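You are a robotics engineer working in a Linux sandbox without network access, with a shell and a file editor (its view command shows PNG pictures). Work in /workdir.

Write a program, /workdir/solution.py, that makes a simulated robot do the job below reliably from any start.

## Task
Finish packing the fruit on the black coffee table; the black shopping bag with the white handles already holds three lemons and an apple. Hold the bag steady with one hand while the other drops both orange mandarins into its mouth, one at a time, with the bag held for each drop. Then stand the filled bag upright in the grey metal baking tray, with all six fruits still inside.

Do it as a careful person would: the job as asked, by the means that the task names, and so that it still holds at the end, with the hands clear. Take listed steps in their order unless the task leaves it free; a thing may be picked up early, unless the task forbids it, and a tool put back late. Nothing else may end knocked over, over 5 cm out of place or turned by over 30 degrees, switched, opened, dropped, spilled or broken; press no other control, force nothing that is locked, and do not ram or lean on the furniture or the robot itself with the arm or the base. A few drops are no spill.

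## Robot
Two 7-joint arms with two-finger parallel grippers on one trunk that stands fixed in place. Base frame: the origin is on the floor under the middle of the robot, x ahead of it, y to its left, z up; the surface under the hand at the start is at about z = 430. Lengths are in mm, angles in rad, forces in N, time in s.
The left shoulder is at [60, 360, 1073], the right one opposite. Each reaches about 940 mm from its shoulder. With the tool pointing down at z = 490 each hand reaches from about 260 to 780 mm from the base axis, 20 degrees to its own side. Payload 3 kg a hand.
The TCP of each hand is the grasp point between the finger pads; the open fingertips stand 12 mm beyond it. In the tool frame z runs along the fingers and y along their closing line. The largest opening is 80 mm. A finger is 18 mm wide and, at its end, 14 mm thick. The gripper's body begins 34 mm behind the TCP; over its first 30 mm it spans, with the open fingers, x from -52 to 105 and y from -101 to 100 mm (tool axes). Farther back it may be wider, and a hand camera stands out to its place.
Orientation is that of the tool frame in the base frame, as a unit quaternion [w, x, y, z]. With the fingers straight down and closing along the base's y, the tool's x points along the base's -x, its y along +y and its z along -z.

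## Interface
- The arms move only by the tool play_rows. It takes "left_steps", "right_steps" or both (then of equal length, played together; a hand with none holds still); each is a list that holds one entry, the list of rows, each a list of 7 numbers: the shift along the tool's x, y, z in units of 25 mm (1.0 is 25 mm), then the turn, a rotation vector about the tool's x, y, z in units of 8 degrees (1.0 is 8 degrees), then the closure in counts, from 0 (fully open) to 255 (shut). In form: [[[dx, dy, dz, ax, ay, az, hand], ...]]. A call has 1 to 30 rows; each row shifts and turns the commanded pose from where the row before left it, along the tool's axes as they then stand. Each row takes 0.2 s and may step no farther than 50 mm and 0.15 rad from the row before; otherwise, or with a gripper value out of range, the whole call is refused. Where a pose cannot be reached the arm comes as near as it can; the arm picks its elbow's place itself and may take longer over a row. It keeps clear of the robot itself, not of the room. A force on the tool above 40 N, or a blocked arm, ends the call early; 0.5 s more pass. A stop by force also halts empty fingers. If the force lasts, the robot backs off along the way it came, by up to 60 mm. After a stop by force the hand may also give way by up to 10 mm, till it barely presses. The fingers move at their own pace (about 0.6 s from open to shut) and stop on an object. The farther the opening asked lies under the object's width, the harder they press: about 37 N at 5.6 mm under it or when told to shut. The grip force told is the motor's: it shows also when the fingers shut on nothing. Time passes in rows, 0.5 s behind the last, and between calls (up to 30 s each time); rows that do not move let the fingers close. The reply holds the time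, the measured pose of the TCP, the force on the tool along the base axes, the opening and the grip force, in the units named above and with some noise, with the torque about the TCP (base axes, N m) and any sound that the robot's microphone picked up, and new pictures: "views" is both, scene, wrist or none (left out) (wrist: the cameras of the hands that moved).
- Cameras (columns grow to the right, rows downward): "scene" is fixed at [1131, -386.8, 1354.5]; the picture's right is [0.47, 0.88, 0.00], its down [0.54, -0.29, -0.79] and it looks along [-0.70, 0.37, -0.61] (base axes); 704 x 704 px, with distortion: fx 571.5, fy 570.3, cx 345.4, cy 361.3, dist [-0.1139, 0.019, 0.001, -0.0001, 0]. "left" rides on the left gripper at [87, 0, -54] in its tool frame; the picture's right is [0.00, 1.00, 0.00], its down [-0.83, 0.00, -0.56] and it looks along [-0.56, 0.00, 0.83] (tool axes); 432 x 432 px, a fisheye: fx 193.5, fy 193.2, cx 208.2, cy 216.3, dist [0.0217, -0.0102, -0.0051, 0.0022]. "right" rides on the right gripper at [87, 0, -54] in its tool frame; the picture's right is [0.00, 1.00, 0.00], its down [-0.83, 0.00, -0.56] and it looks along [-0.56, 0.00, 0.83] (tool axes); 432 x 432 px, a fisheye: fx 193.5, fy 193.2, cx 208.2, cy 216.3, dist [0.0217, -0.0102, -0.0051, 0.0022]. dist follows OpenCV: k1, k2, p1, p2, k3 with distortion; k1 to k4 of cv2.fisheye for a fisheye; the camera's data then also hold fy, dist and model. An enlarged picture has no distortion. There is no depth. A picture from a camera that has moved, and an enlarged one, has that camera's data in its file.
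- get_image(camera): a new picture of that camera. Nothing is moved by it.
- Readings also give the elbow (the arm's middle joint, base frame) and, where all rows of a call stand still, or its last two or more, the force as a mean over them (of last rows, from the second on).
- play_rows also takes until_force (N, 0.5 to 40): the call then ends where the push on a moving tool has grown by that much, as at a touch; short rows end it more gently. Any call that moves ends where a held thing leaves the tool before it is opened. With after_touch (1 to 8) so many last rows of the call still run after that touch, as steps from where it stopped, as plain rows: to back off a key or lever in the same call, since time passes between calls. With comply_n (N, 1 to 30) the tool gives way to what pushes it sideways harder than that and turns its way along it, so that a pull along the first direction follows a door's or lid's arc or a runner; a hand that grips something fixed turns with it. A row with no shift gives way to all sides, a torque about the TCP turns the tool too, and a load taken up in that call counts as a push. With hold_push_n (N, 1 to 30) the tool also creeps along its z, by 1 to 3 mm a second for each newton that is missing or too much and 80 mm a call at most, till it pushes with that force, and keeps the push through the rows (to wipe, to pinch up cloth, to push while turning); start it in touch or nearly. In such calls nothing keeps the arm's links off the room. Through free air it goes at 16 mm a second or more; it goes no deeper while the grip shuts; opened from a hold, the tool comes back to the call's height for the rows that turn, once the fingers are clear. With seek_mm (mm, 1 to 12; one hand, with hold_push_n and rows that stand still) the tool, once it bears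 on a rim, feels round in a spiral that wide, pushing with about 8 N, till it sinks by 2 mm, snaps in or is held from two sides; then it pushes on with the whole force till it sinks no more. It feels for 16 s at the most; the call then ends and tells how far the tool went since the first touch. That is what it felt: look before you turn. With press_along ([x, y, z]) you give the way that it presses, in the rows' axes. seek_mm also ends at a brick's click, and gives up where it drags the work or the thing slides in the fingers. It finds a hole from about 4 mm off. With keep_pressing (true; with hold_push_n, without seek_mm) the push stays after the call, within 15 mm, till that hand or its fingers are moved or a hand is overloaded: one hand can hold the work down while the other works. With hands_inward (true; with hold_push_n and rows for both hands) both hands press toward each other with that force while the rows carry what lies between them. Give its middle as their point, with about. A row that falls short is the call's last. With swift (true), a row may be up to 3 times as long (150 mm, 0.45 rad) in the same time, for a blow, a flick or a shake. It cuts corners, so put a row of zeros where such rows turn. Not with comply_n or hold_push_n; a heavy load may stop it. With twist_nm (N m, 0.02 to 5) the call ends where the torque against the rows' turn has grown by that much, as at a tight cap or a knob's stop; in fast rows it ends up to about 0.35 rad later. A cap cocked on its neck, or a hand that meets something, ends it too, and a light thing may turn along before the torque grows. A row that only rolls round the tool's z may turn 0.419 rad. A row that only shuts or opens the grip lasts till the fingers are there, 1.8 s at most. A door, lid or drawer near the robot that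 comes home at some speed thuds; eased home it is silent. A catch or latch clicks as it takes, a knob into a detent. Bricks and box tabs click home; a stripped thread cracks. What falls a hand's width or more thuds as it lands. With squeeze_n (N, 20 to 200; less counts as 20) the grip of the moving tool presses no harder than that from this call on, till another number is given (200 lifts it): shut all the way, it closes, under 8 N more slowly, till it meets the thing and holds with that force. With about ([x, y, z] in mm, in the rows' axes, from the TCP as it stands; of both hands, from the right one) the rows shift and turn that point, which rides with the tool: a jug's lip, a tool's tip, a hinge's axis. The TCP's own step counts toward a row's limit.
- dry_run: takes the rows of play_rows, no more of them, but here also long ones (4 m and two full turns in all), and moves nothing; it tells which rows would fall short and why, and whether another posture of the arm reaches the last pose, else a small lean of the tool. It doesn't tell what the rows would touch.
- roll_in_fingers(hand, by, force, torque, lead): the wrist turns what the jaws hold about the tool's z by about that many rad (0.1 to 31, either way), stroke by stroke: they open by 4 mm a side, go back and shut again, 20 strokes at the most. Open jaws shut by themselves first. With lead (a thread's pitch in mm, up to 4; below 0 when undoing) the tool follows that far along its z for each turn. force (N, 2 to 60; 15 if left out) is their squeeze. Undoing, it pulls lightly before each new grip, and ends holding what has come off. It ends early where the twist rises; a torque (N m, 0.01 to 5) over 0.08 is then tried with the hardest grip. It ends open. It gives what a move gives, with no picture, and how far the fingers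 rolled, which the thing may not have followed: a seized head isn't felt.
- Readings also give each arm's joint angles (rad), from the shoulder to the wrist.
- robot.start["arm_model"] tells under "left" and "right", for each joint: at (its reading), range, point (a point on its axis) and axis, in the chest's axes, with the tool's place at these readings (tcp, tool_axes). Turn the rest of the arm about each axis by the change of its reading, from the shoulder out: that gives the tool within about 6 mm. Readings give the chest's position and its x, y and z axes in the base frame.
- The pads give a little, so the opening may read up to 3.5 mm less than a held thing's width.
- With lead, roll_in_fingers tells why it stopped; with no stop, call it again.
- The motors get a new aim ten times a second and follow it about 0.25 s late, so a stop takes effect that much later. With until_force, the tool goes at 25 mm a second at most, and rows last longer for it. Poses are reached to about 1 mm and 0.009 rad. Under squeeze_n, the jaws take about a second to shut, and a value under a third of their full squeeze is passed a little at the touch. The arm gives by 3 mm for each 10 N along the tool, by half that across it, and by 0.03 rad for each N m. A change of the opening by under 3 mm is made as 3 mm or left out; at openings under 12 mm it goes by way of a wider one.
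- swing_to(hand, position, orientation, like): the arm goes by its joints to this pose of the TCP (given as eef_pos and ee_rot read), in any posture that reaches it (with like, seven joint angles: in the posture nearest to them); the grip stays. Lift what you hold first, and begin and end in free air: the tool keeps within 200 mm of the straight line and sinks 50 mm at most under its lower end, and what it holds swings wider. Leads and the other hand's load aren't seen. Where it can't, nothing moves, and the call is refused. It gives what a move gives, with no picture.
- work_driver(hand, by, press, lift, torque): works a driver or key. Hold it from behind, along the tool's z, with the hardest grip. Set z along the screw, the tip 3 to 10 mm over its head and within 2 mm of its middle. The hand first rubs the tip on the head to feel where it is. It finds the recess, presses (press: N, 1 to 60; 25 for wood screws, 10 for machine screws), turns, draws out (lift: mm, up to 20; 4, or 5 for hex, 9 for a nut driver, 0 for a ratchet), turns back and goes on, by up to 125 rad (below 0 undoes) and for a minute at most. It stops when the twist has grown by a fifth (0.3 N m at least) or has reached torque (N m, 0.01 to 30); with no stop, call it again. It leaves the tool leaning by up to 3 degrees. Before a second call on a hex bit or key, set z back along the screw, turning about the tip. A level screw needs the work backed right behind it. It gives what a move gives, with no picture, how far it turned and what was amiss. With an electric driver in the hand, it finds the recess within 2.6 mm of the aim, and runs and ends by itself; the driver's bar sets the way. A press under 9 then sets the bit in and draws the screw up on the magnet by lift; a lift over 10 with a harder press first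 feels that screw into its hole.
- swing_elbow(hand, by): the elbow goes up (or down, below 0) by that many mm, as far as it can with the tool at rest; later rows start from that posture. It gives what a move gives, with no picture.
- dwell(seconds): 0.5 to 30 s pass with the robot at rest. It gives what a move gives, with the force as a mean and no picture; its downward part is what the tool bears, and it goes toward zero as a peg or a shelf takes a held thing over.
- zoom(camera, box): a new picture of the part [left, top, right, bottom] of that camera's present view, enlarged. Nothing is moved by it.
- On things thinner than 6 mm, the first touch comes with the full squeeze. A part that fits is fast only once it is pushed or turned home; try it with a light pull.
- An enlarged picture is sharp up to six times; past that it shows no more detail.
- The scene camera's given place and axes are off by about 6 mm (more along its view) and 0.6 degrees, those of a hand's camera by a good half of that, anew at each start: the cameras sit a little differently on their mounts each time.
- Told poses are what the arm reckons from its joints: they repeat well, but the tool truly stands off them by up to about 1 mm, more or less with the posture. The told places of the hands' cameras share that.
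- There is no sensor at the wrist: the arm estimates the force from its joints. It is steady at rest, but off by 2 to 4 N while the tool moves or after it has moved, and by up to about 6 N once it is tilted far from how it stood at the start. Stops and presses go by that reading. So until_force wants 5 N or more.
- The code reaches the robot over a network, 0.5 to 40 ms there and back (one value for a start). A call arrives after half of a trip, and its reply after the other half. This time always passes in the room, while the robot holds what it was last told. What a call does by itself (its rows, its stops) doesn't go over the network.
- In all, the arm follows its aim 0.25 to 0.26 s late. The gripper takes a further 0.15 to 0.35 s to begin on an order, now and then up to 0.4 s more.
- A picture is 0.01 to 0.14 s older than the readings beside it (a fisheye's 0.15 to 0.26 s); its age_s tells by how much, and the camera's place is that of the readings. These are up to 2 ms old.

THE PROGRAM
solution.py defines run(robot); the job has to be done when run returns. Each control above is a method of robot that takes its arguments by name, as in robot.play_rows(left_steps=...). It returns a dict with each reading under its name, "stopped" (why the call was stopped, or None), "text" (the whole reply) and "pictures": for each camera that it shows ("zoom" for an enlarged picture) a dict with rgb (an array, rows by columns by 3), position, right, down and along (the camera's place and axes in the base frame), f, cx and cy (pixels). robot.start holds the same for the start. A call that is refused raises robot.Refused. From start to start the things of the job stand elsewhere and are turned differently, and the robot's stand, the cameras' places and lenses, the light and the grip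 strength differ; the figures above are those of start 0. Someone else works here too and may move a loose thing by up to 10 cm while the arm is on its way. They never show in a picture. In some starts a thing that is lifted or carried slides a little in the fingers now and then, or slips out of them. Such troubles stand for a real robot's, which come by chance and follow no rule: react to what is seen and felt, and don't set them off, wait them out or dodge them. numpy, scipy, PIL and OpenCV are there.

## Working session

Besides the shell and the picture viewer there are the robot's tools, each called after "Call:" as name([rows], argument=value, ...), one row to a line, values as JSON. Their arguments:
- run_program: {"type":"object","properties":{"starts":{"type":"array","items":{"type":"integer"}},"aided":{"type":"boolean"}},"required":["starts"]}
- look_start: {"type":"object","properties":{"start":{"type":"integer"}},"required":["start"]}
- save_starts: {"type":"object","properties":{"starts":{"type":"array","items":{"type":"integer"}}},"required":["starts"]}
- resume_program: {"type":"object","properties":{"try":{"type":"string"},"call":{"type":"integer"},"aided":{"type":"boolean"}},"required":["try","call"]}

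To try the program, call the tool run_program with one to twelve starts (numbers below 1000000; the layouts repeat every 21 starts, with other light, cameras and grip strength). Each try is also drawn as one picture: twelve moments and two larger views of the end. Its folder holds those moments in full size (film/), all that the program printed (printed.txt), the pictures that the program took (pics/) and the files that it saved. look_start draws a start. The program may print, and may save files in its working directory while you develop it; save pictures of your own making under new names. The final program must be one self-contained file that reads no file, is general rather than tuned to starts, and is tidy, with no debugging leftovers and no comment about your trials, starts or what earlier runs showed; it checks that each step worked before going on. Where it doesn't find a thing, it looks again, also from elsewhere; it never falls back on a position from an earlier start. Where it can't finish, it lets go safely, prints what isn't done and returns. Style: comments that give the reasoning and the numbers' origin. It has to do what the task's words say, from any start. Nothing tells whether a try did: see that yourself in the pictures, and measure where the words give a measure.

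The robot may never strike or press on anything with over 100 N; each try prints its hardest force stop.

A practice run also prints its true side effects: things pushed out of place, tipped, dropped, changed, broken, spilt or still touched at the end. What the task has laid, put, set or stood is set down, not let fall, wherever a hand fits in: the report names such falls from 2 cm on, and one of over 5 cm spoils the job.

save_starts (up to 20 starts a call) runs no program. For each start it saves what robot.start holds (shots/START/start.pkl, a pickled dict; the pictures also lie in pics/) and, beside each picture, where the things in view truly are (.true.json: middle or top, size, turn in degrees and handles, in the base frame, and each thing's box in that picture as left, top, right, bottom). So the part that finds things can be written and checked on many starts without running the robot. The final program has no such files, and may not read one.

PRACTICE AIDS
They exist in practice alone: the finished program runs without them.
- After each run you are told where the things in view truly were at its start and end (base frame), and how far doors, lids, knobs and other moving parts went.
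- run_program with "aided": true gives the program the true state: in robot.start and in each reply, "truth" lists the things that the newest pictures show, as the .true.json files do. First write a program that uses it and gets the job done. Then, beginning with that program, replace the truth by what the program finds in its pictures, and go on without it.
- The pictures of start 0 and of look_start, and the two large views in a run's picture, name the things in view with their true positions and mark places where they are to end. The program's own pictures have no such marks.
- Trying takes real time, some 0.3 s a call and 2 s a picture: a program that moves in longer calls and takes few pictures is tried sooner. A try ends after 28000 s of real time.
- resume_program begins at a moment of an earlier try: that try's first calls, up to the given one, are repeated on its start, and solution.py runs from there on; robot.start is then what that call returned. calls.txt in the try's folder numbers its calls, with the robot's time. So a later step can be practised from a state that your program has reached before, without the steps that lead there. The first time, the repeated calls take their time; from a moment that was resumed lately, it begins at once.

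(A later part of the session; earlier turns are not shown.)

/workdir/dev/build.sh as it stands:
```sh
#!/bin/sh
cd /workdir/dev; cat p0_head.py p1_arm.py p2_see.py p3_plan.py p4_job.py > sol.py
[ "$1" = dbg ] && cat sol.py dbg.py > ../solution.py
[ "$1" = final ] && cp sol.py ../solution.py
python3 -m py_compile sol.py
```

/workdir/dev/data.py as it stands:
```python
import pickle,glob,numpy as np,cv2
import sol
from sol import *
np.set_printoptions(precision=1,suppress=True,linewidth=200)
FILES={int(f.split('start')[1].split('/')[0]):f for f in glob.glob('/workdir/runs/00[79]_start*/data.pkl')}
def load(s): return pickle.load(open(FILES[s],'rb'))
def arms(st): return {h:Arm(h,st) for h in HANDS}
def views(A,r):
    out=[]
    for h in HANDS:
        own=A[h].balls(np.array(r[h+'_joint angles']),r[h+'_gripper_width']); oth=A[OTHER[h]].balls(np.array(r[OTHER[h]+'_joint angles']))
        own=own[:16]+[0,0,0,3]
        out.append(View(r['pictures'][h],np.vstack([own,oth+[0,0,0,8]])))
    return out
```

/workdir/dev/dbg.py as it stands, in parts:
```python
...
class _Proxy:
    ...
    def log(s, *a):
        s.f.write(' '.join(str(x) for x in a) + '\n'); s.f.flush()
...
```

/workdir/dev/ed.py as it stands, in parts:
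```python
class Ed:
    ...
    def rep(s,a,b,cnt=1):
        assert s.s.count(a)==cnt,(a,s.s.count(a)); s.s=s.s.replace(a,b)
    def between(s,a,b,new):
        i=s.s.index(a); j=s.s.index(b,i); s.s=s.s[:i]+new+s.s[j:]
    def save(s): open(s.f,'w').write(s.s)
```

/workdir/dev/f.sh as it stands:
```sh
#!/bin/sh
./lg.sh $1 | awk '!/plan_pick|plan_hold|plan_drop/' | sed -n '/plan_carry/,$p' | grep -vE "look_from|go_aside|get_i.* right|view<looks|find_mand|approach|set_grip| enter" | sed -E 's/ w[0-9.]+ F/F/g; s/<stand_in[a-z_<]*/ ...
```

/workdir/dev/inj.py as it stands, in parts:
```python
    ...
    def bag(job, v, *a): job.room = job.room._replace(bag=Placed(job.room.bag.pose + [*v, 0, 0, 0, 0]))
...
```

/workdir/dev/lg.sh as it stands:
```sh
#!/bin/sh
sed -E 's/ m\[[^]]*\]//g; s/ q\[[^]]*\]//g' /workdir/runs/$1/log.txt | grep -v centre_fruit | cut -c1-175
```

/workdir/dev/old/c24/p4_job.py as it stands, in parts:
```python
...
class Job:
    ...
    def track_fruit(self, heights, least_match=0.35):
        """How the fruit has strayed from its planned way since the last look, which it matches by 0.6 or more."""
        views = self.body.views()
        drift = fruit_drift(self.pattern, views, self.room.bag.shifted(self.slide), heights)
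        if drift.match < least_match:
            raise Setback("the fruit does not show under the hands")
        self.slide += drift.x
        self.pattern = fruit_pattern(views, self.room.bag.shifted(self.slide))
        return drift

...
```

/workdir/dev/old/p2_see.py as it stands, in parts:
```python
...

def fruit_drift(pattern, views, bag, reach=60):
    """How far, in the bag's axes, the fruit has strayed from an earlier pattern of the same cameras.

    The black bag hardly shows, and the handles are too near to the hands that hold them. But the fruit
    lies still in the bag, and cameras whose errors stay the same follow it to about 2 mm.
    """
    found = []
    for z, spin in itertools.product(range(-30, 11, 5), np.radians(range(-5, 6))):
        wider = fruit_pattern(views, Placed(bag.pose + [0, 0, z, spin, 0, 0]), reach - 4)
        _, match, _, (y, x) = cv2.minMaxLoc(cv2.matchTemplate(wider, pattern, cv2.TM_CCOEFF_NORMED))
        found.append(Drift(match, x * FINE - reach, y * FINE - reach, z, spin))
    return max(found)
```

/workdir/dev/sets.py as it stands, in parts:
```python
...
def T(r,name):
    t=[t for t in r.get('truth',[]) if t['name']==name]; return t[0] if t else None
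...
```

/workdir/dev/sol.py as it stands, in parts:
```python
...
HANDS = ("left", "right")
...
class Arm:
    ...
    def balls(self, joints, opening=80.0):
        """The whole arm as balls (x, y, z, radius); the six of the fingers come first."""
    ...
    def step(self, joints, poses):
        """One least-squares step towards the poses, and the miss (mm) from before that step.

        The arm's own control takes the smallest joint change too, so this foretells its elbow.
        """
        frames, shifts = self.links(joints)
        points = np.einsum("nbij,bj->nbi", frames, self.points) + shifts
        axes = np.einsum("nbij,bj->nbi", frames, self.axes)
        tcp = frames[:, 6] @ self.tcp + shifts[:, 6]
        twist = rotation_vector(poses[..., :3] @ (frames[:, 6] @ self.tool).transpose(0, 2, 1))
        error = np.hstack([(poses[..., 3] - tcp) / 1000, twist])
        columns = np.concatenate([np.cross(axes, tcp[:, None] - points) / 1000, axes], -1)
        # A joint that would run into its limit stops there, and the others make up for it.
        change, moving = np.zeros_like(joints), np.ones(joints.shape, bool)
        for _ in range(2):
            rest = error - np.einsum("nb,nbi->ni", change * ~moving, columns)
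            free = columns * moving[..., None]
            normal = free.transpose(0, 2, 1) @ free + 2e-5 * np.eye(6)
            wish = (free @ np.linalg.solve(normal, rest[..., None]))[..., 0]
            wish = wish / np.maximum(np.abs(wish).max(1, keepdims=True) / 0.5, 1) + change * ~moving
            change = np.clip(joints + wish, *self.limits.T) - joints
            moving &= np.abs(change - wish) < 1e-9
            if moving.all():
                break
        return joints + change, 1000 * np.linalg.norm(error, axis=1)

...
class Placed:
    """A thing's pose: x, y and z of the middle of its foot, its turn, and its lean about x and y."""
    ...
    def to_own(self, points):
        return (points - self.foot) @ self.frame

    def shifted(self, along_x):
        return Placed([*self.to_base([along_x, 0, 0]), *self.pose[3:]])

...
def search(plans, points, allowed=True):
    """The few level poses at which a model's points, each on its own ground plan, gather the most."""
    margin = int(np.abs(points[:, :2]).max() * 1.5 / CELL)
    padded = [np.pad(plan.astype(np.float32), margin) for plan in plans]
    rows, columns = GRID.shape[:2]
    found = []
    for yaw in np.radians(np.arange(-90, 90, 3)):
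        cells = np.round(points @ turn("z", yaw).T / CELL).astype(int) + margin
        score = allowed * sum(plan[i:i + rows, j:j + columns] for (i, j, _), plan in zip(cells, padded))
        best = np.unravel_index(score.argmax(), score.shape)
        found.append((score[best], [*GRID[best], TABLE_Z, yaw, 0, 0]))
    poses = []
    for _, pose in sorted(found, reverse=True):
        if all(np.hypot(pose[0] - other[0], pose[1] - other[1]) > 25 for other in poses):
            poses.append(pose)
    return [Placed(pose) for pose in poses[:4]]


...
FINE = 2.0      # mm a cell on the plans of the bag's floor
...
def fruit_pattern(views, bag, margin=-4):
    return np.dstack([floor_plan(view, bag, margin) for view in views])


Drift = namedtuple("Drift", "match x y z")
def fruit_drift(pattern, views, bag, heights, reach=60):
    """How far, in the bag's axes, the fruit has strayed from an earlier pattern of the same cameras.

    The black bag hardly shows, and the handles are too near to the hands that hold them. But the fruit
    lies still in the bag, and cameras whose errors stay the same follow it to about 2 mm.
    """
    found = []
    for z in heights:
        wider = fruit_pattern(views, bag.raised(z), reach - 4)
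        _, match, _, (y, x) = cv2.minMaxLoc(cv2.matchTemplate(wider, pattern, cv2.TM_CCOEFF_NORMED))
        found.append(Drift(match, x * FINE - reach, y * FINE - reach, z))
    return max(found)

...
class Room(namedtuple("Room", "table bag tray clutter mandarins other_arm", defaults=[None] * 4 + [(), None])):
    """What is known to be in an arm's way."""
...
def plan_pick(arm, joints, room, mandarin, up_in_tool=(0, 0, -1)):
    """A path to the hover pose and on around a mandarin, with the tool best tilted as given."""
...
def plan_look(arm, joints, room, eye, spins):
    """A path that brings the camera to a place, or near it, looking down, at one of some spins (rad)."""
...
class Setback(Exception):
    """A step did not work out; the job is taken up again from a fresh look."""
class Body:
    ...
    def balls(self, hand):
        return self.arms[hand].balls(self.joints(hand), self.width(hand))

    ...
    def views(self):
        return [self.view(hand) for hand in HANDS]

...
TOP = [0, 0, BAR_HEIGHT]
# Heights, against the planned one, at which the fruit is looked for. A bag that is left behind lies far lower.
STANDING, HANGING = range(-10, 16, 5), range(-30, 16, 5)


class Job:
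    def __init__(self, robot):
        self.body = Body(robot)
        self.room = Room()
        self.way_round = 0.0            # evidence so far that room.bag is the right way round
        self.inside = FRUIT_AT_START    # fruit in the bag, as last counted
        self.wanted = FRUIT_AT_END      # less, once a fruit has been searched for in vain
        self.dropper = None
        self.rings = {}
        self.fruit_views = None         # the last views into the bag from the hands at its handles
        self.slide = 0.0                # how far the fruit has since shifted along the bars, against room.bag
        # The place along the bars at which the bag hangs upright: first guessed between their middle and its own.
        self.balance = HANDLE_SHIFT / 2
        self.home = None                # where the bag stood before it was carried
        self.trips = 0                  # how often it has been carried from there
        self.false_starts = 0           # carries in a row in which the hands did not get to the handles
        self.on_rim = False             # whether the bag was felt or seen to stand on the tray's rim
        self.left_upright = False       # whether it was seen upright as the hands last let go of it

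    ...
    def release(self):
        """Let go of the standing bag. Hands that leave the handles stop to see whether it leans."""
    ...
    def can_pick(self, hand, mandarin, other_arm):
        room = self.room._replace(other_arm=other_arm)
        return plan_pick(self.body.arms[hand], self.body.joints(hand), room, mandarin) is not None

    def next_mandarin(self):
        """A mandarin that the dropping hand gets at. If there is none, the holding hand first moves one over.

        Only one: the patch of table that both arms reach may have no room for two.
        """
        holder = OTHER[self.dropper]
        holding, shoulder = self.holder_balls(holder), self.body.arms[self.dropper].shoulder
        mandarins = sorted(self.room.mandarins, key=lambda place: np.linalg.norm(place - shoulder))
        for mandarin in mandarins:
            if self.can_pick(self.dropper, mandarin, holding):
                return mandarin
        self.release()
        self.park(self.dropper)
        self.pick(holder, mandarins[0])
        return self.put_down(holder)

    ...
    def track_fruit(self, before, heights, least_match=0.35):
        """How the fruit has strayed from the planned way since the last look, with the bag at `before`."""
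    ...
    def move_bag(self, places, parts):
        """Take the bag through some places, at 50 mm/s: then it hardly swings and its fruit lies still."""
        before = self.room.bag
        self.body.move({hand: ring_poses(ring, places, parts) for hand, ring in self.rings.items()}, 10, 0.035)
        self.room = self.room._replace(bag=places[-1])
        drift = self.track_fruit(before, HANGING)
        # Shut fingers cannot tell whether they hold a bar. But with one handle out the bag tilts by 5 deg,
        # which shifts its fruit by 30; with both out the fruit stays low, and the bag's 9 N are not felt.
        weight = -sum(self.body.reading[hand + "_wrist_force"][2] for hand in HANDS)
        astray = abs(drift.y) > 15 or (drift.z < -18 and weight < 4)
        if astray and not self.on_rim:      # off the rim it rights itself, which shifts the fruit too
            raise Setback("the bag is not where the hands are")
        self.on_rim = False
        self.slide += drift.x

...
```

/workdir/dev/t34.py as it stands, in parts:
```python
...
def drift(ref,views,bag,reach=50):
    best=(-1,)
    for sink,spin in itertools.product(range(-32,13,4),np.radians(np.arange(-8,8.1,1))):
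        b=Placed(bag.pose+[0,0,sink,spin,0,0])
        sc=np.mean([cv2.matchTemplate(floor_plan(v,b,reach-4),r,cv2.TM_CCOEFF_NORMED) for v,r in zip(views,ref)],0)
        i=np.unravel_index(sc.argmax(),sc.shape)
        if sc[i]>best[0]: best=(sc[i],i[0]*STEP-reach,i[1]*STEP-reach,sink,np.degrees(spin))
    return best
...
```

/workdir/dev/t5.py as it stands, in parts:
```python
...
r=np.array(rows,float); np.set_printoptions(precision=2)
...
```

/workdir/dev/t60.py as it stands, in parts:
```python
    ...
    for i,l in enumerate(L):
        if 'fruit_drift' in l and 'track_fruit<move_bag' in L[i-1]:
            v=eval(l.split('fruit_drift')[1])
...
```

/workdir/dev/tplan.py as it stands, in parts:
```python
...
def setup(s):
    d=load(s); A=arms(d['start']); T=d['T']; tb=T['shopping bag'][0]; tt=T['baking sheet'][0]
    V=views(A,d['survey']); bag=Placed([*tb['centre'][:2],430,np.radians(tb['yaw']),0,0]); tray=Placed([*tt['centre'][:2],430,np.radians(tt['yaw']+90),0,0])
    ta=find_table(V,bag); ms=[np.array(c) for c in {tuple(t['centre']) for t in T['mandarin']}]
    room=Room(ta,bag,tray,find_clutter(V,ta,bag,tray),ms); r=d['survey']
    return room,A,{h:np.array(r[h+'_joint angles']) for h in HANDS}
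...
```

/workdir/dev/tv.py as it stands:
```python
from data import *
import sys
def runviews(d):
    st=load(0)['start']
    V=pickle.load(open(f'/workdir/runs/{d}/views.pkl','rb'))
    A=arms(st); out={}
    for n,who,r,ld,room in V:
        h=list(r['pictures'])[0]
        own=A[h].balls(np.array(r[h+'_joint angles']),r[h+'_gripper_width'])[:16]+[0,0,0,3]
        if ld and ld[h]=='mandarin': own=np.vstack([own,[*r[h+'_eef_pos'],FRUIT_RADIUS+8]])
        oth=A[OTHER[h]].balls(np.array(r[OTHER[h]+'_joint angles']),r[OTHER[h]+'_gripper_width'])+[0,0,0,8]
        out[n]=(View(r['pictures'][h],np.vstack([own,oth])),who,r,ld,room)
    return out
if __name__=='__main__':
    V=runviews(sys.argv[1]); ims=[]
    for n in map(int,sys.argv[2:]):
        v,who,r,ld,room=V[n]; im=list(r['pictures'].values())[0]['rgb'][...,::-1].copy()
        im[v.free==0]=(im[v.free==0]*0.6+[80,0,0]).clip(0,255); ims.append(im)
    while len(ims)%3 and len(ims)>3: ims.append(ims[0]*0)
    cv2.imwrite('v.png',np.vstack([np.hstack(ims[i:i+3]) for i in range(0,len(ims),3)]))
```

Call:
run_program(starts=[250,271,248,265], aided=true)

```text
start 250: the program ran to its end; ended at 207 s after 125 calls; force stops 0; side effects: none; picture: runs/041_start250/film.png
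truly, at the start (base frame, mm): shopping bag middle [399.0, 180.0, 619.0], turned 0.0 degrees; mandarin middle [546.0, 15.0, 454.0], turned -96.0 degrees; mandarin middle [359.0, -29.0, 454.0], turned 54.0 degrees; baking sheet middle [565.0, -360.0, 439.0], turned 54.0 degrees
truly, at the end (base frame, mm): shopping bag middle [576.0, -358.0, 623.0], turned -37.0 degrees; mandarin middle [620.0, -404.0, 466.0], turned -111.0 degrees; mandarin middle [559.0, -336.0, 462.0], turned -77.0 degrees; baking sheet middle [565.0, -360.0, 439.0], turned 54.0 degrees
Done: the bag stands in the tray with all its fruit.

start 271: the program ran to its end; ended at 203 s after 131 calls; force stops 0; side effects: none; picture: runs/041_start271/film.png
truly, at the start (base frame, mm): shopping bag middle [399.0, 180.0, 619.0], turned 0.0 degrees; mandarin middle [546.0, 15.0, 454.0], turned -96.0 degrees; mandarin middle [359.0, -29.0, 454.0], turned 54.0 degrees; baking sheet middle [565.0, -360.0, 439.0], turned 54.0 degrees
truly, at the end (base frame, mm): shopping bag middle [581.0, -363.0, 623.0], turned -35.0 degrees; mandarin middle [601.0, -401.0, 465.0], turned -88.0 degrees; mandarin middle [653.0, -375.0, 465.0], turned 60.0 degrees; baking sheet middle [565.0, -360.0, 439.0], turned 54.0 degrees
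Done: the bag stands in the tray with all its fruit.

start 248: the program ran to its end; ended at 234 s after 147 calls; force stops 0; side effects: none; picture: runs/041_start248/film.png
truly, at the start (base frame, mm): shopping bag middle [395.0, 180.0, 619.0], turned 0.0 degrees; mandarin middle [588.0, 19.0, 454.0], turned -173.0 degrees; mandarin middle [353.0, -29.0, 454.0], turned -109.0 degrees; baking sheet middle [529.0, -365.0, 439.0], turned 15.0 degrees
truly, at the end (base frame, mm): shopping bag middle [531.0, -372.0, 623.0], turned 105.0 degrees; mandarin middle [492.0, -360.0, 467.0], turned 133.0 degrees; mandarin middle [505.0, -307.0, 467.0], turned -47.0 degrees; baking sheet middle [529.0, -365.0, 439.0], turned 15.0 degrees
Setback: the left hand fell short
Done: the bag stands in the tray with all its fruit.

start 265: the program ran to its end; ended at 206 s after 114 calls; force stops 0; side effects: none; picture: runs/041_start265/film.png
truly, at the start (base frame, mm): shopping bag middle [333.0, 230.0, 619.0], turned 0.0 degrees; mandarin middle [544.0, -25.0, 454.0], turned 64.0 degrees; mandarin middle [370.0, 36.0, 454.0], turned 0.0 degrees; baking sheet middle [457.0, -258.0, 439.0], turned 9.0 degrees
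truly, at the end (base frame, mm): shopping bag middle [460.0, -261.0, 623.0], turned 100.0 degrees; mandarin middle [426.0, -260.0, 462.0], turned -46.0 degrees; mandarin middle [484.0, -256.0, 462.0], turned -17.0 degrees; baking sheet middle [457.0, -258.0, 439.0], turned 9.0 degrees
Done: the bag stands in the tray with all its fruit.
```

```bash
cd /workdir/dev && ./build.sh final; for s in 271 250; do grep -E "find_tray" ../runs/041_start$s/log.txt | tail -2; ./f.sh 041_start$s | grep -vE "find_bag|count_fr|retreat|back_off" | sed -E 's/ b\[[^]]*\]//; s/track_fruit<//; s/<carry[a-z_<]*//' | awk '/fruit_drift/{printf "  %s\n",$0; next}{printf "%s%s",$0,(/ left s/? "":"\n")}' | sed -E 's/ +fruit_drift/ D/; s/ +/ /g' | head -32; done
```

```text
     find_tray ([562.4, -355.2, 431.5, -35.9, 0.0], 0.78, 40)
     find_tray ([569.1, -360.6, 435.9, -35.9, 0.0], 1.0, 40)
 plan_carry (9.1, [569.2, -360.2, 434, -36, 0], [[1, -19.5, 0, 45, 0, 30, -18], [-1, 28.5, 0, 15, 0, 30, 0]])
65 t131 swing swing<enter | l [382, 367, 930]F[0, -3, 0] dq0.03 dp0.6 
67 t134 swing swing<enter | r [427, 33, 930]F[0, -2, -1] dq0.05 dp0.4 
69 t135 see_bag<take_handles left s[399, 180, 619, 0, 0] note_bag ([397.2, 184, 430, -0, 0], 28.1, [569.2, -360.2, 435.3, -36, 0])
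73 t140 take_handles left s[399, 180, 619, 0, 0] D [0.68, 0, 4, 0]
76 t145 move_bag<hop<find_balance | l [380, 298, 814]F[1, 0, -4] | r [427, 61, 809]F[1, -2, -4] 
77 t145 move_bag<hop<find_bal left s[393, 180, 641, 0, 2] D [0.93, -28, -2, -5]
79 t147 set_down<land<find_balance | l [380, 298, 789]F[1, -2, 1] | r [428, 61, 784]F[-1, -1, 1] 
80 t147 land<find_balance<car left s[392, 183, 619, 1, 0] D [0.92, 20, 8, 10]
84 t151 see_bag<take_handles<find_balance left s[392, 183, 619, 1, 0] note_bag ([390.9, 186.9, 430, 0.5, 0], 33.2, [569.2, -360.2, 435.3, -36, 0])
88 t156 take_handles<find_bal left s[392, 183, 619, 1, 0] D [0.68, 2, 4, 0]
91 t161 move_bag<hop<find_balance | l [384, 301, 815]F[0, 2, -5] | r [433, 63, 808]F[0, -4, -6] 
92 t161 move_bag<hop<find_bal left s[390, 185, 642, 1, 1] D [0.98, -4, 2, -5]
94 t164 set_down<land<find_balance | l [384, 300, 788]F[1, -2, 0] | r [434, 64, 785]F[0, -1, 1] 
95 t164 land<find_balance<car left s[390, 183, 619, 2, 0] D [0.91, 2, -2, 5]
97 t166 move_bag<travel | l [384, 300, 819]F[1, -1, -5] | r [433, 64, 813]F[0, 0, -6] 
98 t166 move_bag<travel left s[389, 184, 646, 2, 0] D [0.95, -6, 2, -5]
100 t170 move_bag<travel | l [463, 136, 820]F[1, 2, -4] | r [464, -104, 816]F[0, -1, -4] 
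101 t170 move_bag<travel left s[445, 23, 648, -10, 0] D [0.82, 4, 6, 5]
103 t177 move_bag<travel | l [564, -91, 818]F[1, 1, -5] | r [504, -323, 816]F[-2, -2, -4] 
104 t177 move_bag<travel left s[517, -195, 648, -24, 1] D [0.6, -2, 10, 15]
106 t181 move_bag<travel | l [640, -267, 818]F[0, -2, -3] | r [534, -481, 817]F[0, 1, -4] 
107 t181 move_bag<travel left s[575, -360, 648, -35, 1] D [0.85, 0, 8, 15]
109 t184 set_down<land<travel | l [642, -265, 791]F[1, 1, 2] | r [534, -481, 790]F[0, -1, 1] 
110 t184 land<travel left s[574, -358, 624, -35, 0] D [0.89, -6, 2, 10]
112 t186 move_bag<hop | l [648, -272, 815]F[1, 1, -4] | r [543, -487, 816]F[-2, -3, -4] 
113 t186 move_bag<hop left s[581, -366, 646, -34, 0] D [0.86, 2, -6, -15]
115 t188 set_down<land | l [648, -272, 791]F[1, 2, 0] | r [543, -487, 789]F[0, 0, 0] 
116 t188 land left s[580, -364, 624, -35, 0] D [0.92, -2, 2, 10]
120 t192 see_bag<release left s[581, -363, 623, -35, 0] note_bag ([581.3, -359.3, 434, -34.7, 0], 38.8, [569.2, -360.2, 435.3, -36, 0])
cpu 19
     find_tray ([564.0, -359.1, 431.1, -36.0, 0.0], 1.0, 40)
     find_tray ([569.1, -358.9, 435.7, -36.2, 0.0], 1.0, 40)
 plan_carry (9.3, [569.3, -359, 434, -36.1, 0], [[1, -19.5, 0, 45, 0, 30, -18], [-1, 28.5, 0, 15, 0, 30, 0]])
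65 t136 swing swing<enter | l [374, 362, 930]F[2, 0, -1] dq0.00 dp0.3 
67 t139 swing swing<enter | r [425, 29, 930]F[1, -1, 1] dq0.02 dp0.4 
69 t140 see_bag<take_handles left s[398, 179, 619, 0, 0] note_bag ([393.9, 180.7, 430, 0.7, 0], 22.2, [569.3, -359, 435.4, -36.1, 0])
73 t145 take_handles left s[398, 179, 619, 0, 0] D [0.66, 0, 4, -5]
76 t152 move_bag<hop<find_balance | l [373, 294, 814]F[0, 0, -5] | r [424, 58, 809]F[0, 0, -6] 
77 t152 move_bag<hop<find_bal left s[386, 179, 642, 0, 4] D [0.95, -28, -4, -5]
79 t154 set_down<land<find_balance | l [373, 293, 789]F[0, 0, -1] | r [424, 59, 783]F[0, 0, 2] 
80 t154 land<find_balance<car left s[394, 179, 619, 2, 0] D [0.87, 24, 4, 5]
84 t158 see_bag<take_handles<find_balance left s[394, 179, 619, 2, 0] note_bag ([389.3, 180, 430, 2.4, 0], 27.5, [569.3, -359, 435.4, -36.1, 0])
88 t163 take_handles<find_bal left s[394, 179, 619, 2, 0] D [0.57, 2, 4, 0]
91 t170 move_bag<hop<find_balance | l [379, 293, 814]F[2, -2, -6] | r [436, 59, 809]F[-3, 3, -5] 
92 t170 move_bag<hop<find_bal left s[394, 180, 640, 2, 0] D [0.91, 2, 0, -10]
94 t172 set_down<land<find_balance | l [379, 293, 789]F[0, -1, -1] | r [436, 59, 783]F[-2, 2, 2] 
95 t172 land<find_balance<car left s[394, 180, 619, 2, 0] D [0.92, 0, 0, 5]
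97 t174 move_bag<travel | l [380, 293, 820]F[0, -1, -4] | r [436, 59, 814]F[0, 1, -5] 
98 t174 move_bag<travel left s[395, 181, 646, 2, 0] D [0.95, 0, 0, -5]
100 t178 move_bag<travel | l [456, 132, 819]F[1, 0, -5] | r [464, -108, 817]F[-2, 1, -4] 
101 t178 move_bag<travel left s[449, 18, 647, -9, 1] D [0.85, 2, -2, 0]
103 t185 move_bag<travel | l [561, -90, 817]F[1, -1, -5] | r [502, -322, 816]F[0, 2, -3] 
104 t185 move_bag<travel left s[522, -197, 646, -25, 1] D [0.65, -2, 10, 15]
106 t190 move_bag<travel | l [638, -264, 818]F[1, -2, -5] | r [530, -478, 818]F[0, 4, -2] 
107 t190 move_bag<travel left s[576, -360, 648, -37, 1] D [0.8, 0, 4, 5]
109 t192 set_down<land<travel | l [638, -262, 790]F[2, -2, -1] | r [530, -478, 789]F[-1, 0, 2] 
110 t192 land<travel left s[576, -358, 623, -37, 0] D [0.83, -4, 4, 10]
114 t196 see_bag<release left s[576, -358, 623, -37, 0] note_bag ([571, -354.9, 434, -35.9, 0], 32.8, [569.3, -359, 435.4, -36.1, 0])
cpu 18
```

```bash
cd /workdir/dev && grep -v centre_fruit ../runs/041_start248/log.txt | sed -E 's/ [smb]\[[^]]*\]//g' | grep -B12 -A3 SETBACK | cut -c1-215
```

```text
     count_fruit 5
     plan_pick None
29 t55 play_ set_grip<back_off<release<next_mandarin<pack  | l [495, 215, 719] w79.9 F[1, 0, 2] 
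30 t56 play_ back_off<release<next_mandarin<pack<advance  | l [495, 246, 813] w79.9 F[2, 0, 0] 
31 t58 play_ retreat<release<next_mandarin<pack<advance  | l [496, 246, 931] w79.9 F[2, 0, 0] 
32 t61 swing swing<enter<go_aside<park<next_mandarin<pack  | r [565, -290, 1009] w79.9 F[1, -2, 0] dq0.02 dp0.6 q[0.65, 0.35, -0.6, 1.8, 0.21, 1.62, -0.03] 
     plan_pick (4.8, [190.0, -163.0, 27.0])
33 t64 swing swing<enter<act<pick<next_mandarin<pack<adva  | l [614, 66, 929] w79.9 F[2, 2, 3] dq0.01 dp0.7 q[0.27, 0.5, 0.05, 1.79, 0.74, 1.14, 0.95] 
34 t67 play_ enter<act<pick<next_mandarin<pack<advance  | l [613, 67, 535] w79.9 F[2, 1, 0] 
35 t67 get_i view<see_mandarin<pick<next_mandarin<pack<ad  left 
36 t68 play_ approach<pick<next_mandarin<pack<advance  | l [614, 50, 510] w79.9 F[1, 1, 2] 
37 t71 play_ approach<pick<next_mandarin<pack<advance  | l [594, 18, 465] w79.9 F[1, 1, 2] q[0.39, 1.72, 0.07, 0.85, 0.85, 0.89, 0.77] SHORT s end (1 is at the shoulder); short by 5.0 mm and 0.0 rad) 
SETBACK the left hand fell short
38 t75 play_ retreat<recover<advance  | l [624, 66, 930] w79.9 F[1, 1, 1] 
39 t77 swing swing<enter<go_aside<park<looks<survey<advan  | l [566, 290, 1009] w79.9 F[0, 1, 1] dq0.02 dp0.9 q[0.1, 0.3, 0.01, 1.8, 0.06, 1.6, 0.1] 
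40 t77 get_i view<looks<survey<advance  left 
```

```bash
cd /workdir/dev && cat > t63.py <<'EOF'
from sets import *
import sys
R=[]
for f in sorted(sum([glob.glob(f'/workdir/runs/{p}/views.pkl') for p in sys.argv[1:]],[])):
    name=f.split('/')[3]; V=runviews(name)
    ns=[n for n in V if 'track_fruit' in V[n][1] and 'left' in V[n][2]['pictures']]
    chain=[]
    for n in ns:
        who=V[n][1]; kind='take' if 'track_fruit<take' in who else 'land' if 'track_fruit<land' in who else 'move'
        if kind=='take': chain=[]
        chain.append((n,kind))
        if kind!='land': continue
        c,chain=chain,[(n,kind)]
        if len(c)<5: continue
        tt=[T(V[m][2],'shopping bag') for m,_ in (c[0],c[-1])]
        if not all(tt) or max(t['tilt'] for t in tt)>1: continue
        P=[Placed(V[m][4][1]) for m,_ in c]; vs=[[V[m][0],V[m+1][0]] for m,_ in c]
        true=P[-1].to_own(np.array(tt[1]['centre']))[:2]-P[0].to_own(np.array(tt[0]['centre']))[:2]
        out=[]
        for mode in ('free','fixed','zero','narrow'):
            s=0; y=0; mm=1; ym=0
            for i in range(1,len(c)):
                z0=-5 if i==1 else 5 if i==len(c)-1 else 0
                H={'free':STANDING if c[i][1]=='land' else HANGING,'fixed':[z0],'zero':[0],'narrow':[z0-5,z0,z0+5]}[mode]
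                d=fruit_drift(fruit_pattern(vs[i-1],P[i-1].shifted(s)),vs[i],P[i].shifted(s),H); s+=d.x; y+=d.y; mm=min(mm,d.match); ym=max(ym,abs(d.y))
            out.append((s-true[0],mm,ym))
        R.append([o[0] for o in out]); print(name,true.round(),*['| %.0f m%.2f y%.0f'%o for o in out],flush=True)
R=np.array(R); print(len(R),'rms',np.sqrt((R**2).mean(0)).round(1),'max',np.abs(R).max(0).round(1))
EOF
python3 t63.py '02[5-8]_*' '03[048]_*' '041_*'
```

```text
025_start1 [3. 1.] | -1 m0.95 y6 | 1 m0.95 y6 | -1 m0.95 y6 | -1 m0.95 y6
026_start8 [-1.  5.] | 1 m0.80 y4 | -1 m0.80 y4 | 1 m0.80 y4 | 1 m0.80 y4
027_start3 [-1.  2.] | 1 m0.93 y2 | 1 m0.93 y2 | 1 m0.93 y2 | 1 m0.93 y2
027_start7 [-3.  3.] | -3 m0.91 y4 | -3 m0.91 y4 | -1 m0.90 y4 | -3 m0.91 y4
027_start8 [ 2. -2.] | 10 m0.68 y6 | 6 m0.68 y4 | 4 m0.66 y4 | 8 m0.68 y6
030_start206 [-1.  2.] | -3 m0.88 y8 | -3 m0.88 y8 | -3 m0.84 y8 | -3 m0.88 y8
030_start206 [0. 1.] | 4 m0.79 y4 | 4 m0.78 y4 | 4 m0.78 y4 | 4 m0.79 y4
030_start206 [-5.  1.] | -3 m0.85 y2 | -3 m0.85 y2 | -3 m0.83 y2 | -3 m0.85 y2
030_start209 [-0.  4.] | 0 m0.84 y2 | 2 m0.84 y2 | 2 m0.82 y2 | 0 m0.84 y2
030_start210 [-2.  2.] | -0 m0.90 y4 | -0 m0.90 y4 | -0 m0.90 y4 | -0 m0.90 y4
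034_start1 [3. 1.] | 1 m0.94 y2 | 1 m0.94 y2 | 1 m0.94 y2 | 1 m0.94 y2
034_start17 [-8. -0.] | -0 m0.75 y4 | -2 m0.75 y4 | -2 m0.75 y4 | -0 m0.75 y4
034_start17 [-10.   3.] | -4 m0.74 y2 | -2 m0.74 y2 | -2 m0.70 y4 | -4 m0.74 y2
034_start20 [-6.  1.] | -0 m0.85 y4 | -0 m0.85 y4 | -0 m0.83 y6 | -0 m0.85 y4
034_start3 [0. 2.] | 2 m0.93 y6 | -0 m0.92 y4 | -0 m0.92 y4 | 2 m0.93 y6
034_start7 [-0.  4.] | -2 m0.89 y4 | 0 m0.89 y4 | 0 m0.88 y4 | -2 m0.89 y4
034_start8 [0. 2.] | -2 m0.76 y18 | 2 m0.71 y10 | 2 m0.74 y12 | 2 m0.74 y12
038_start227 [-2.  5.] | -0 m0.87 y4 | -0 m0.87 y4 | 2 m0.86 y4 | -0 m0.87 y4
041_start250 [0. 5.] | -6 m0.65 y10 | -0 m0.61 y4 | 2 m0.61 y4 | -4 m0.63 y6
041_start265 [-0. -3.] | 2 m0.87 y2 | 2 m0.87 y2 | 2 m0.87 y2 | 2 m0.87 y2
041_start271 [4. 8.] | -12 m0.60 y10 | -0 m0.58 y6 | -0 m0.58 y6 | -8 m0.60 y6
21 rms [4.1 2.2 1.9 3.2] max [12.1  5.6  3.6  8.1]
```

```bash
cd /workdir/dev && python3 - <<'EOF'
import glob,re,collections
W=collections.Counter(); G=collections.Counter()
for f in glob.glob('/workdir/runs/0[234]*/log.txt'):
    for l in open(f):
        F=re.findall(r'F\[(-?\d+), (-?\d+), (-?\d+)\]',l)
        if len(F)==2 and 'play_' in l:
            w=-int(F[0][2])-int(F[1][2])
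            if ' move_bag' in l and 'STOP' not in l: W[w]+=1
            if 'retreat<release' in l or 'back_off' in l: G[w]+=1
print(sorted(W.items())); print(sorted(G.items()))
EOF
grep -n "STANDING\|HANGING\|Drift\|drift\|heights" p2_see.py p4_job.py | cut -c1-150; grep -n "drift" dbg.py inj.py | cut -c1-120
```

```text
[(3, 3), (4, 6), (5, 17), (6, 29), (7, 71), (8, 110), (9, 92), (10, 90), (11, 32), (12, 9), (13, 6)]
[(-7, 1), (-5, 2), (-4, 6), (-3, 11), (-2, 20), (-1, 46), (0, 49), (1, 53), (2, 23), (3, 18), (4, 5), (5, 1), (8, 2), (10, 1)]
p2_see.py:148:    heights = np.round(points[:, 2] / 5) * 5
p2_see.py:150:    for height in set(heights):
p2_see.py:158:    return search([lines[height] for height in heights], points, on_table)
p2_see.py:365:Drift = namedtuple("Drift", "match x y z")
p2_see.py:368:def fruit_drift(pattern, views, bag, heights, reach=60):
p2_see.py:375:    for z in heights:
p2_see.py:378:        found.append(Drift(match, x * FINE - reach, y * FINE - reach, z))
p4_job.py:163:STANDING, HANGING = range(-10, 16, 5), range(-30, 16, 5)
p4_job.py:483:        drift = self.track_fruit(bag, STANDING, 0.2)
p4_job.py:484:        if max(abs(drift.x), abs(drift.y)) > 15:
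p4_job.py:488:    def track_fruit(self, before, heights, least_match=0.35):
p4_job.py:492:        drift = fruit_drift(pattern, self.fruit_views, self.room.bag.shifted(self.slide), heights)
p4_job.py:493:        if drift.match < least_match:       # from one look to the next the same fruit matches by 0.6 or more
p4_job.py:495:        return drift
p4_job.py:502:        drift = self.track_fruit(before, HANGING)
p4_job.py:506:        astray = abs(drift.y) > 15 or (drift.z < -18 and weight < 4)
p4_job.py:510:        self.slide += drift.x
p4_job.py:542:        slide, self.slide = self.slide + self.track_fruit(before, STANDING).x, 0.0
dbg.py:56:    wrapf('fruit_drift', lambda r, a: np.round(r, 2).tolist())
```

```bash
cd /workdir/dev && grep -v centre_fruit ../runs/041_start248/log.txt | sed -E 's/ [smb]\[[^]]*\]//g' | grep -E "plan_pick|plan_drop|plan_hold|find_mand|swing|approach<hold" | head -24 | cut -c1-200; cat > t64.py <<'EOF'
from sets import *
from tplan import setup
V=runviews('041_start248'); room,A,Q=setup(17)
n=[n for n in V if 'drop' in V[n][1]][0]; r=V[n][2]
J={h:np.array(r[h+'_joint angles']) for h in HANDS}
R=room._replace(bag=Placed(V[n][4][1]),mandarins=[],other_arm=A['left'].balls(J['left'],4))
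park=plan_look(A['right'],Q['right'],Room(),np.array([520,-290,1100.]),[0.]).top
for m in ([588,19],[590,22],[585,14],[592,25]):
    print(m,[p and round(p.cost,1) for p in (plan_pick(A['right'],q,R,np.array([*m,454.])) for q in (J['right'],park))],np.linalg.norm((np.array([*m,454.])-A['right'].shoulder)[:2]).round())
EOF
python3 t64.py
```

```text
1 t2 swing swing<enter<go_aside<park<looks<survey<advan  | l [566, 290, 1008] w79.9 F[1, 0, 1] dq0.04 dp0.8 q[0.05, 0.3, 0.07, 1.8, 0.04, 1.6, 0.11] 
2 t3 swing swing<enter<go_aside<park<looks<survey<advan  | r [565, -290, 1008] w79.9 F[2, -3, -1] dq0.03 dp0.7 q[0.06, 0.29, 0.05, 1.8, 0.05, 1.6, 0.11] 
     find_mandarins [[582.0, 10.0], [357.0, -36.0]]
     plan_hold (16.0, [-98.0, 30.0, 289.0])
     plan_drop (2.8, [42.0, -0.0, 401.0])
     plan_hold (4.7, [98.0, 40.0, 289.0])
     plan_drop (5.9, [-42.0, -25.0, 371.0])
     plan_pick (1.2, [-35.0, -213.0, 27.0])
     plan_hold (16.0, [-98.0, 30.0, 289.0])
     plan_drop (2.8, [42.0, -0.0, 401.0])
     plan_hold (4.7, [98.0, 40.0, 289.0])
     plan_drop (5.9, [-42.0, -25.0, 371.0])
5 t11 swing swing<enter<hold<pack<advance  | l [495, 247, 930] w79.9 F[1, 1, 0] dq0.05 dp1.1 q[-0.78, -0.11, 0.98, 2.56, 0.66, 0.69, 1.23] 
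9 t14 play_ approach<hold<pack<advance  | l [494, 237, 786] w79.9 F[1, -1, 0] 
10 t17 play_ approach<hold<pack<advance  | l [495, 215, 719] w79.9 F[2, 0, 2] q[-0.31, 0.66, 0.51, 2.48, 0.16, 0.04, 1.49] 
     plan_pick (1.2, [-35.0, -213.0, 27.0])
14 t23 swing swing<enter<act<pick<pack<advance  | r [371, -60, 930] w79.9 F[1, -2, 1] dq0.05 dp0.3 q[-0.11, -0.16, 0.83, 2.61, 0.65, 0.69, -1.89] 
     plan_drop (3.9, [-42.0, -25.0, 346.0])
22 t43 swing swing<enter<act<drop<pack<advance  | r [302, 131, 930] w54.7 F[1, -2, -1] dq0.04 dp0.4 q[2.1, 0.23, -1.0, 2.42, -0.9, 0.24, 1.03] 
     plan_pick None
32 t61 swing swing<enter<go_aside<park<next_mandarin<pack  | r [565, -290, 1009] w79.9 F[1, -2, 0] dq0.02 dp0.6 q[0.65, 0.35, -0.6, 1.8, 0.21, 1.62, -0.03] 
     plan_pick (4.8, [190.0, -163.0, 27.0])
33 t64 swing swing<enter<act<pick<next_mandarin<pack<adva  | l [614, 66, 929] w79.9 F[2, 2, 3] dq0.01 dp0.7 q[0.27, 0.5, 0.05, 1.79, 0.74, 1.14, 0.95] 
39 t77 swing swing<enter<go_aside<park<looks<survey<advan  | l [566, 290, 1009] w79.9 F[0, 1, 1] dq0.02 dp0.9 q[0.1, 0.3, 0.01, 1.8, 0.06, 1.6, 0.1] 
[588, 19] [None, np.float64(2.5)] 650.0
[590, 22] [None, np.float64(2.6)] 653.0
[585, 14] [None, np.float64(2.2)] 645.0
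[592, 25] [None, np.float64(2.7)] 657.0
```

```bash
cd /workdir/dev && cat > e61.py <<'EOF'
from ed import Ed
e=Ed('p2_see.py')
e.rep('Drift = namedtuple("Drift", "match x y z")','Drift = namedtuple("Drift", "match x y")')
e.rep("def fruit_drift(pattern, views, bag, heights, reach=60):","def fruit_drift(pattern, views, bag, reach=60):")
e.s=e.s[:e.s.index("""    found = []
    for z in heights:""")]+"""    wider = fruit_pattern(views, bag, reach - 4)
    _, match, _, (y, x) = cv2.minMaxLoc(cv2.matchTemplate(wider, pattern, cv2.TM_CCOEFF_NORMED))
    return Drift(match, x * FINE - reach, y * FINE - reach)
"""
e.rep("""    lies still in the bag, and cameras whose errors stay the same follow it to about 2 mm.
""","""    lies still in the bag, and cameras whose errors stay the same follow it to about 2 mm. Its height
    is taken from the hands: a handle may hide it from one camera, and the other cannot judge depth.
""")
e.save()
e=Ed('p4_job.py')
e.rep("""# Heights, against the planned one, at which the fruit is looked for. A bag that is left behind lies far lower.
STANDING, HANGING = range(-10, 16, 5), range(-30, 16, 5)
""","")
e.rep("self.track_fruit(bag, STANDING, 0.2)","self.track_fruit(bag, 0.2)")
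e.rep("def track_fruit(self, before, heights, least_match=0.35):","def track_fruit(self, before, least_match=0.35):")
e.rep("self.room.bag.shifted(self.slide), heights)","self.room.bag.shifted(self.slide))")
e.rep("self.track_fruit(before, HANGING)","self.track_fruit(before)")
e.rep("self.track_fruit(before, STANDING).x","self.track_fruit(before).x")
e.between("""        # Shut fingers cannot tell whether they hold a bar.""","""        self.on_rim = False
        self.slide""","""        # Shut fingers cannot tell whether they hold a bar. But with both handles out the bag's 9 N are not
        # felt, and with one out it tilts by 5 deg, which shifts its fruit by 30, as does coming off the rim.
        weight = -sum(self.body.reading[hand + "_wrist_force"][2] for hand in HANDS)
        if weight < 1.5 or (abs(drift.y) > 15 and not self.on_rim):
            raise Setback("the bag does not hang in both hands")
""")
e.rep("""        for mandarin in mandarins:
            if self.can_pick(self.dropper, mandarin, holding):
                return mandarin
        self.release()
""","""        for _ in range(2):
            for mandarin in mandarins:
                if self.can_pick(self.dropper, mandarin, holding):
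                    return mandarin
            self.park(self.dropper)     # it may get at one from there
        self.release()
""")
e.save()
EOF
python3 e61.py && ./build.sh && awk 'length>120' sol.py; sed -n '/def next_mandarin/,/def hold/p;/def fruit_drift/,/^# ---/p' sol.py; cat sol.py dbg.py inj.py > ../solution.py
```

```text
def fruit_drift(pattern, views, bag, reach=60):
    """How far, in the bag's axes, the fruit has strayed from an earlier pattern of the same cameras.

    The black bag hardly shows, and the handles are too near to the hands that hold them. But the fruit
    lies still in the bag, and cameras whose errors stay the same follow it to about 2 mm. Its height
    is taken from the hands: a handle may hide it from one camera, and the other cannot judge depth.
    """
    wider = fruit_pattern(views, bag, reach - 4)
    _, match, _, (y, x) = cv2.minMaxLoc(cv2.matchTemplate(wider, pattern, cv2.TM_CCOEFF_NORMED))
    return Drift(match, x * FINE - reach, y * FINE - reach)

# ---------------------------------------------------------------- planning
    def next_mandarin(self):
        """A mandarin that the dropping hand gets at. If there is none, the holding hand first moves one over.

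        Only one: the patch of table that both arms reach may have no room for two.
        """
        holder = OTHER[self.dropper]
        holding, shoulder = self.holder_balls(holder), self.body.arms[self.dropper].shoulder
        mandarins = sorted(self.room.mandarins, key=lambda place: np.linalg.norm(place - shoulder))
        for _ in range(2):
            for mandarin in mandarins:
                if self.can_pick(self.dropper, mandarin, holding):
                    return mandarin
            self.park(self.dropper)     # it may get at one from there
        self.release()
        self.park(self.dropper)
        self.pick(holder, mandarins[0])
        return self.put_down(holder)

    def hold(self, hand):
```

Call:
run_program(starts=[17,8,12,7], aided=true)

```text
start 17: the program ran to its end; ended at 301 s after 189 calls; force stops 0; side effects: none; picture: runs/042_start17/film.png
truly, at the start (base frame, mm): shopping bag middle [395.0, 180.0, 619.0], turned 0.0 degrees; mandarin middle [588.0, 19.0, 454.0], turned -173.0 degrees; mandarin middle [353.0, -29.0, 454.0], turned -109.0 degrees; baking sheet middle [529.0, -365.0, 439.0], turned 15.0 degrees
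truly, at the end (base frame, mm): shopping bag middle [527.0, -365.0, 623.0], turned 105.0 degrees; mandarin middle [491.0, -364.0, 466.0], turned 132.0 degrees; mandarin middle [546.0, -348.0, 462.0], turned 105.0 degrees; baking sheet middle [529.0, -365.0, 439.0], turned 15.0 degrees
INJECT tray (-35, 0)
Done: the bag stands in the tray with all its fruit.

start 8: the program ran to its end; ended at 412 s after 259 calls; force stops 0; side effects: none; picture: runs/042_start8/film.png
truly, at the start (base frame, mm): shopping bag middle [691.0, -280.0, 619.0], turned 180.0 degrees; mandarin middle [522.0, -185.0, 454.0], turned 140.0 degrees; mandarin middle [605.0, -89.0, 454.0], turned 91.0 degrees; baking sheet middle [587.0, 251.0, 439.0], turned -84.0 degrees
truly, at the end (base frame, mm): shopping bag middle [586.0, 254.0, 623.0], turned -175.0 degrees; mandarin middle [534.0, 251.0, 462.0], turned 120.0 degrees; mandarin middle [654.0, 266.0, 466.0], turned 104.0 degrees; baking sheet middle [587.0, 251.0, 439.0], turned -83.0 degrees
INJECT ring left
Setback: left the tool
Done: the bag stands in the tray with all its fruit.

start 12: the program ran to its end; ended at 268 s after 178 calls; force stops 0; side effects: none; picture: runs/042_start12/film.png
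truly, at the start (base frame, mm): shopping bag middle [440.0, 224.0, 619.0], turned 0.0 degrees; mandarin middle [557.0, -32.0, 454.0], turned 23.0 degrees; mandarin middle [343.0, 23.0, 454.0], turned 52.0 degrees; baking sheet middle [568.0, -295.0, 439.0], turned 6.0 degrees
truly, at the end (base frame, mm): shopping bag middle [568.0, -304.0, 623.0], turned 93.0 degrees; mandarin middle [580.0, -318.0, 465.0], turned 140.0 degrees; mandarin middle [539.0, -238.0, 465.0], turned 71.0 degrees; baking sheet middle [568.0, -296.0, 439.0], turned 6.0 degrees
INJECT bag (-60, 20)
Setback: the bag is no longer where it was
INJECT ring right
Setback: left the tool
Done: the bag stands in the tray with all its fruit.

start 7: the program ran to its end; ended at 413 s after 269 calls; force stops 0; side effects: none; picture: runs/042_start7/film.png
truly, at the start (base frame, mm): shopping bag middle [440.0, 314.0, 619.0], turned 0.0 degrees; mandarin middle [598.0, 227.0, 454.0], turned -176.0 degrees; mandarin middle [385.0, 116.0, 454.0], turned -153.0 degrees; baking sheet middle [578.0, -284.0, 439.0], turned -82.0 degrees
truly, at the end (base frame, mm): shopping bag middle [577.0, -283.0, 623.0], turned 8.0 degrees; mandarin middle [553.0, -289.0, 464.0], turned 44.0 degrees; mandarin middle [610.0, -284.0, 462.0], turned 23.0 degrees; baking sheet middle [578.0, -285.0, 439.0], turned -82.0 degrees
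INJECT tray (32, 20)
Setback: stopped in row 15 (right hand): the force on the tool changed by as much as was asked; the commanded pose now lies on the row's line, as far along as the tool got
Done: the bag stands in the tray with all its fruit.
```

```bash
cd /workdir/dev && ./build.sh final && cmp sol.py ../solution.py && cp sol.py old/sol_e61.py
```

```text
(no output)
```

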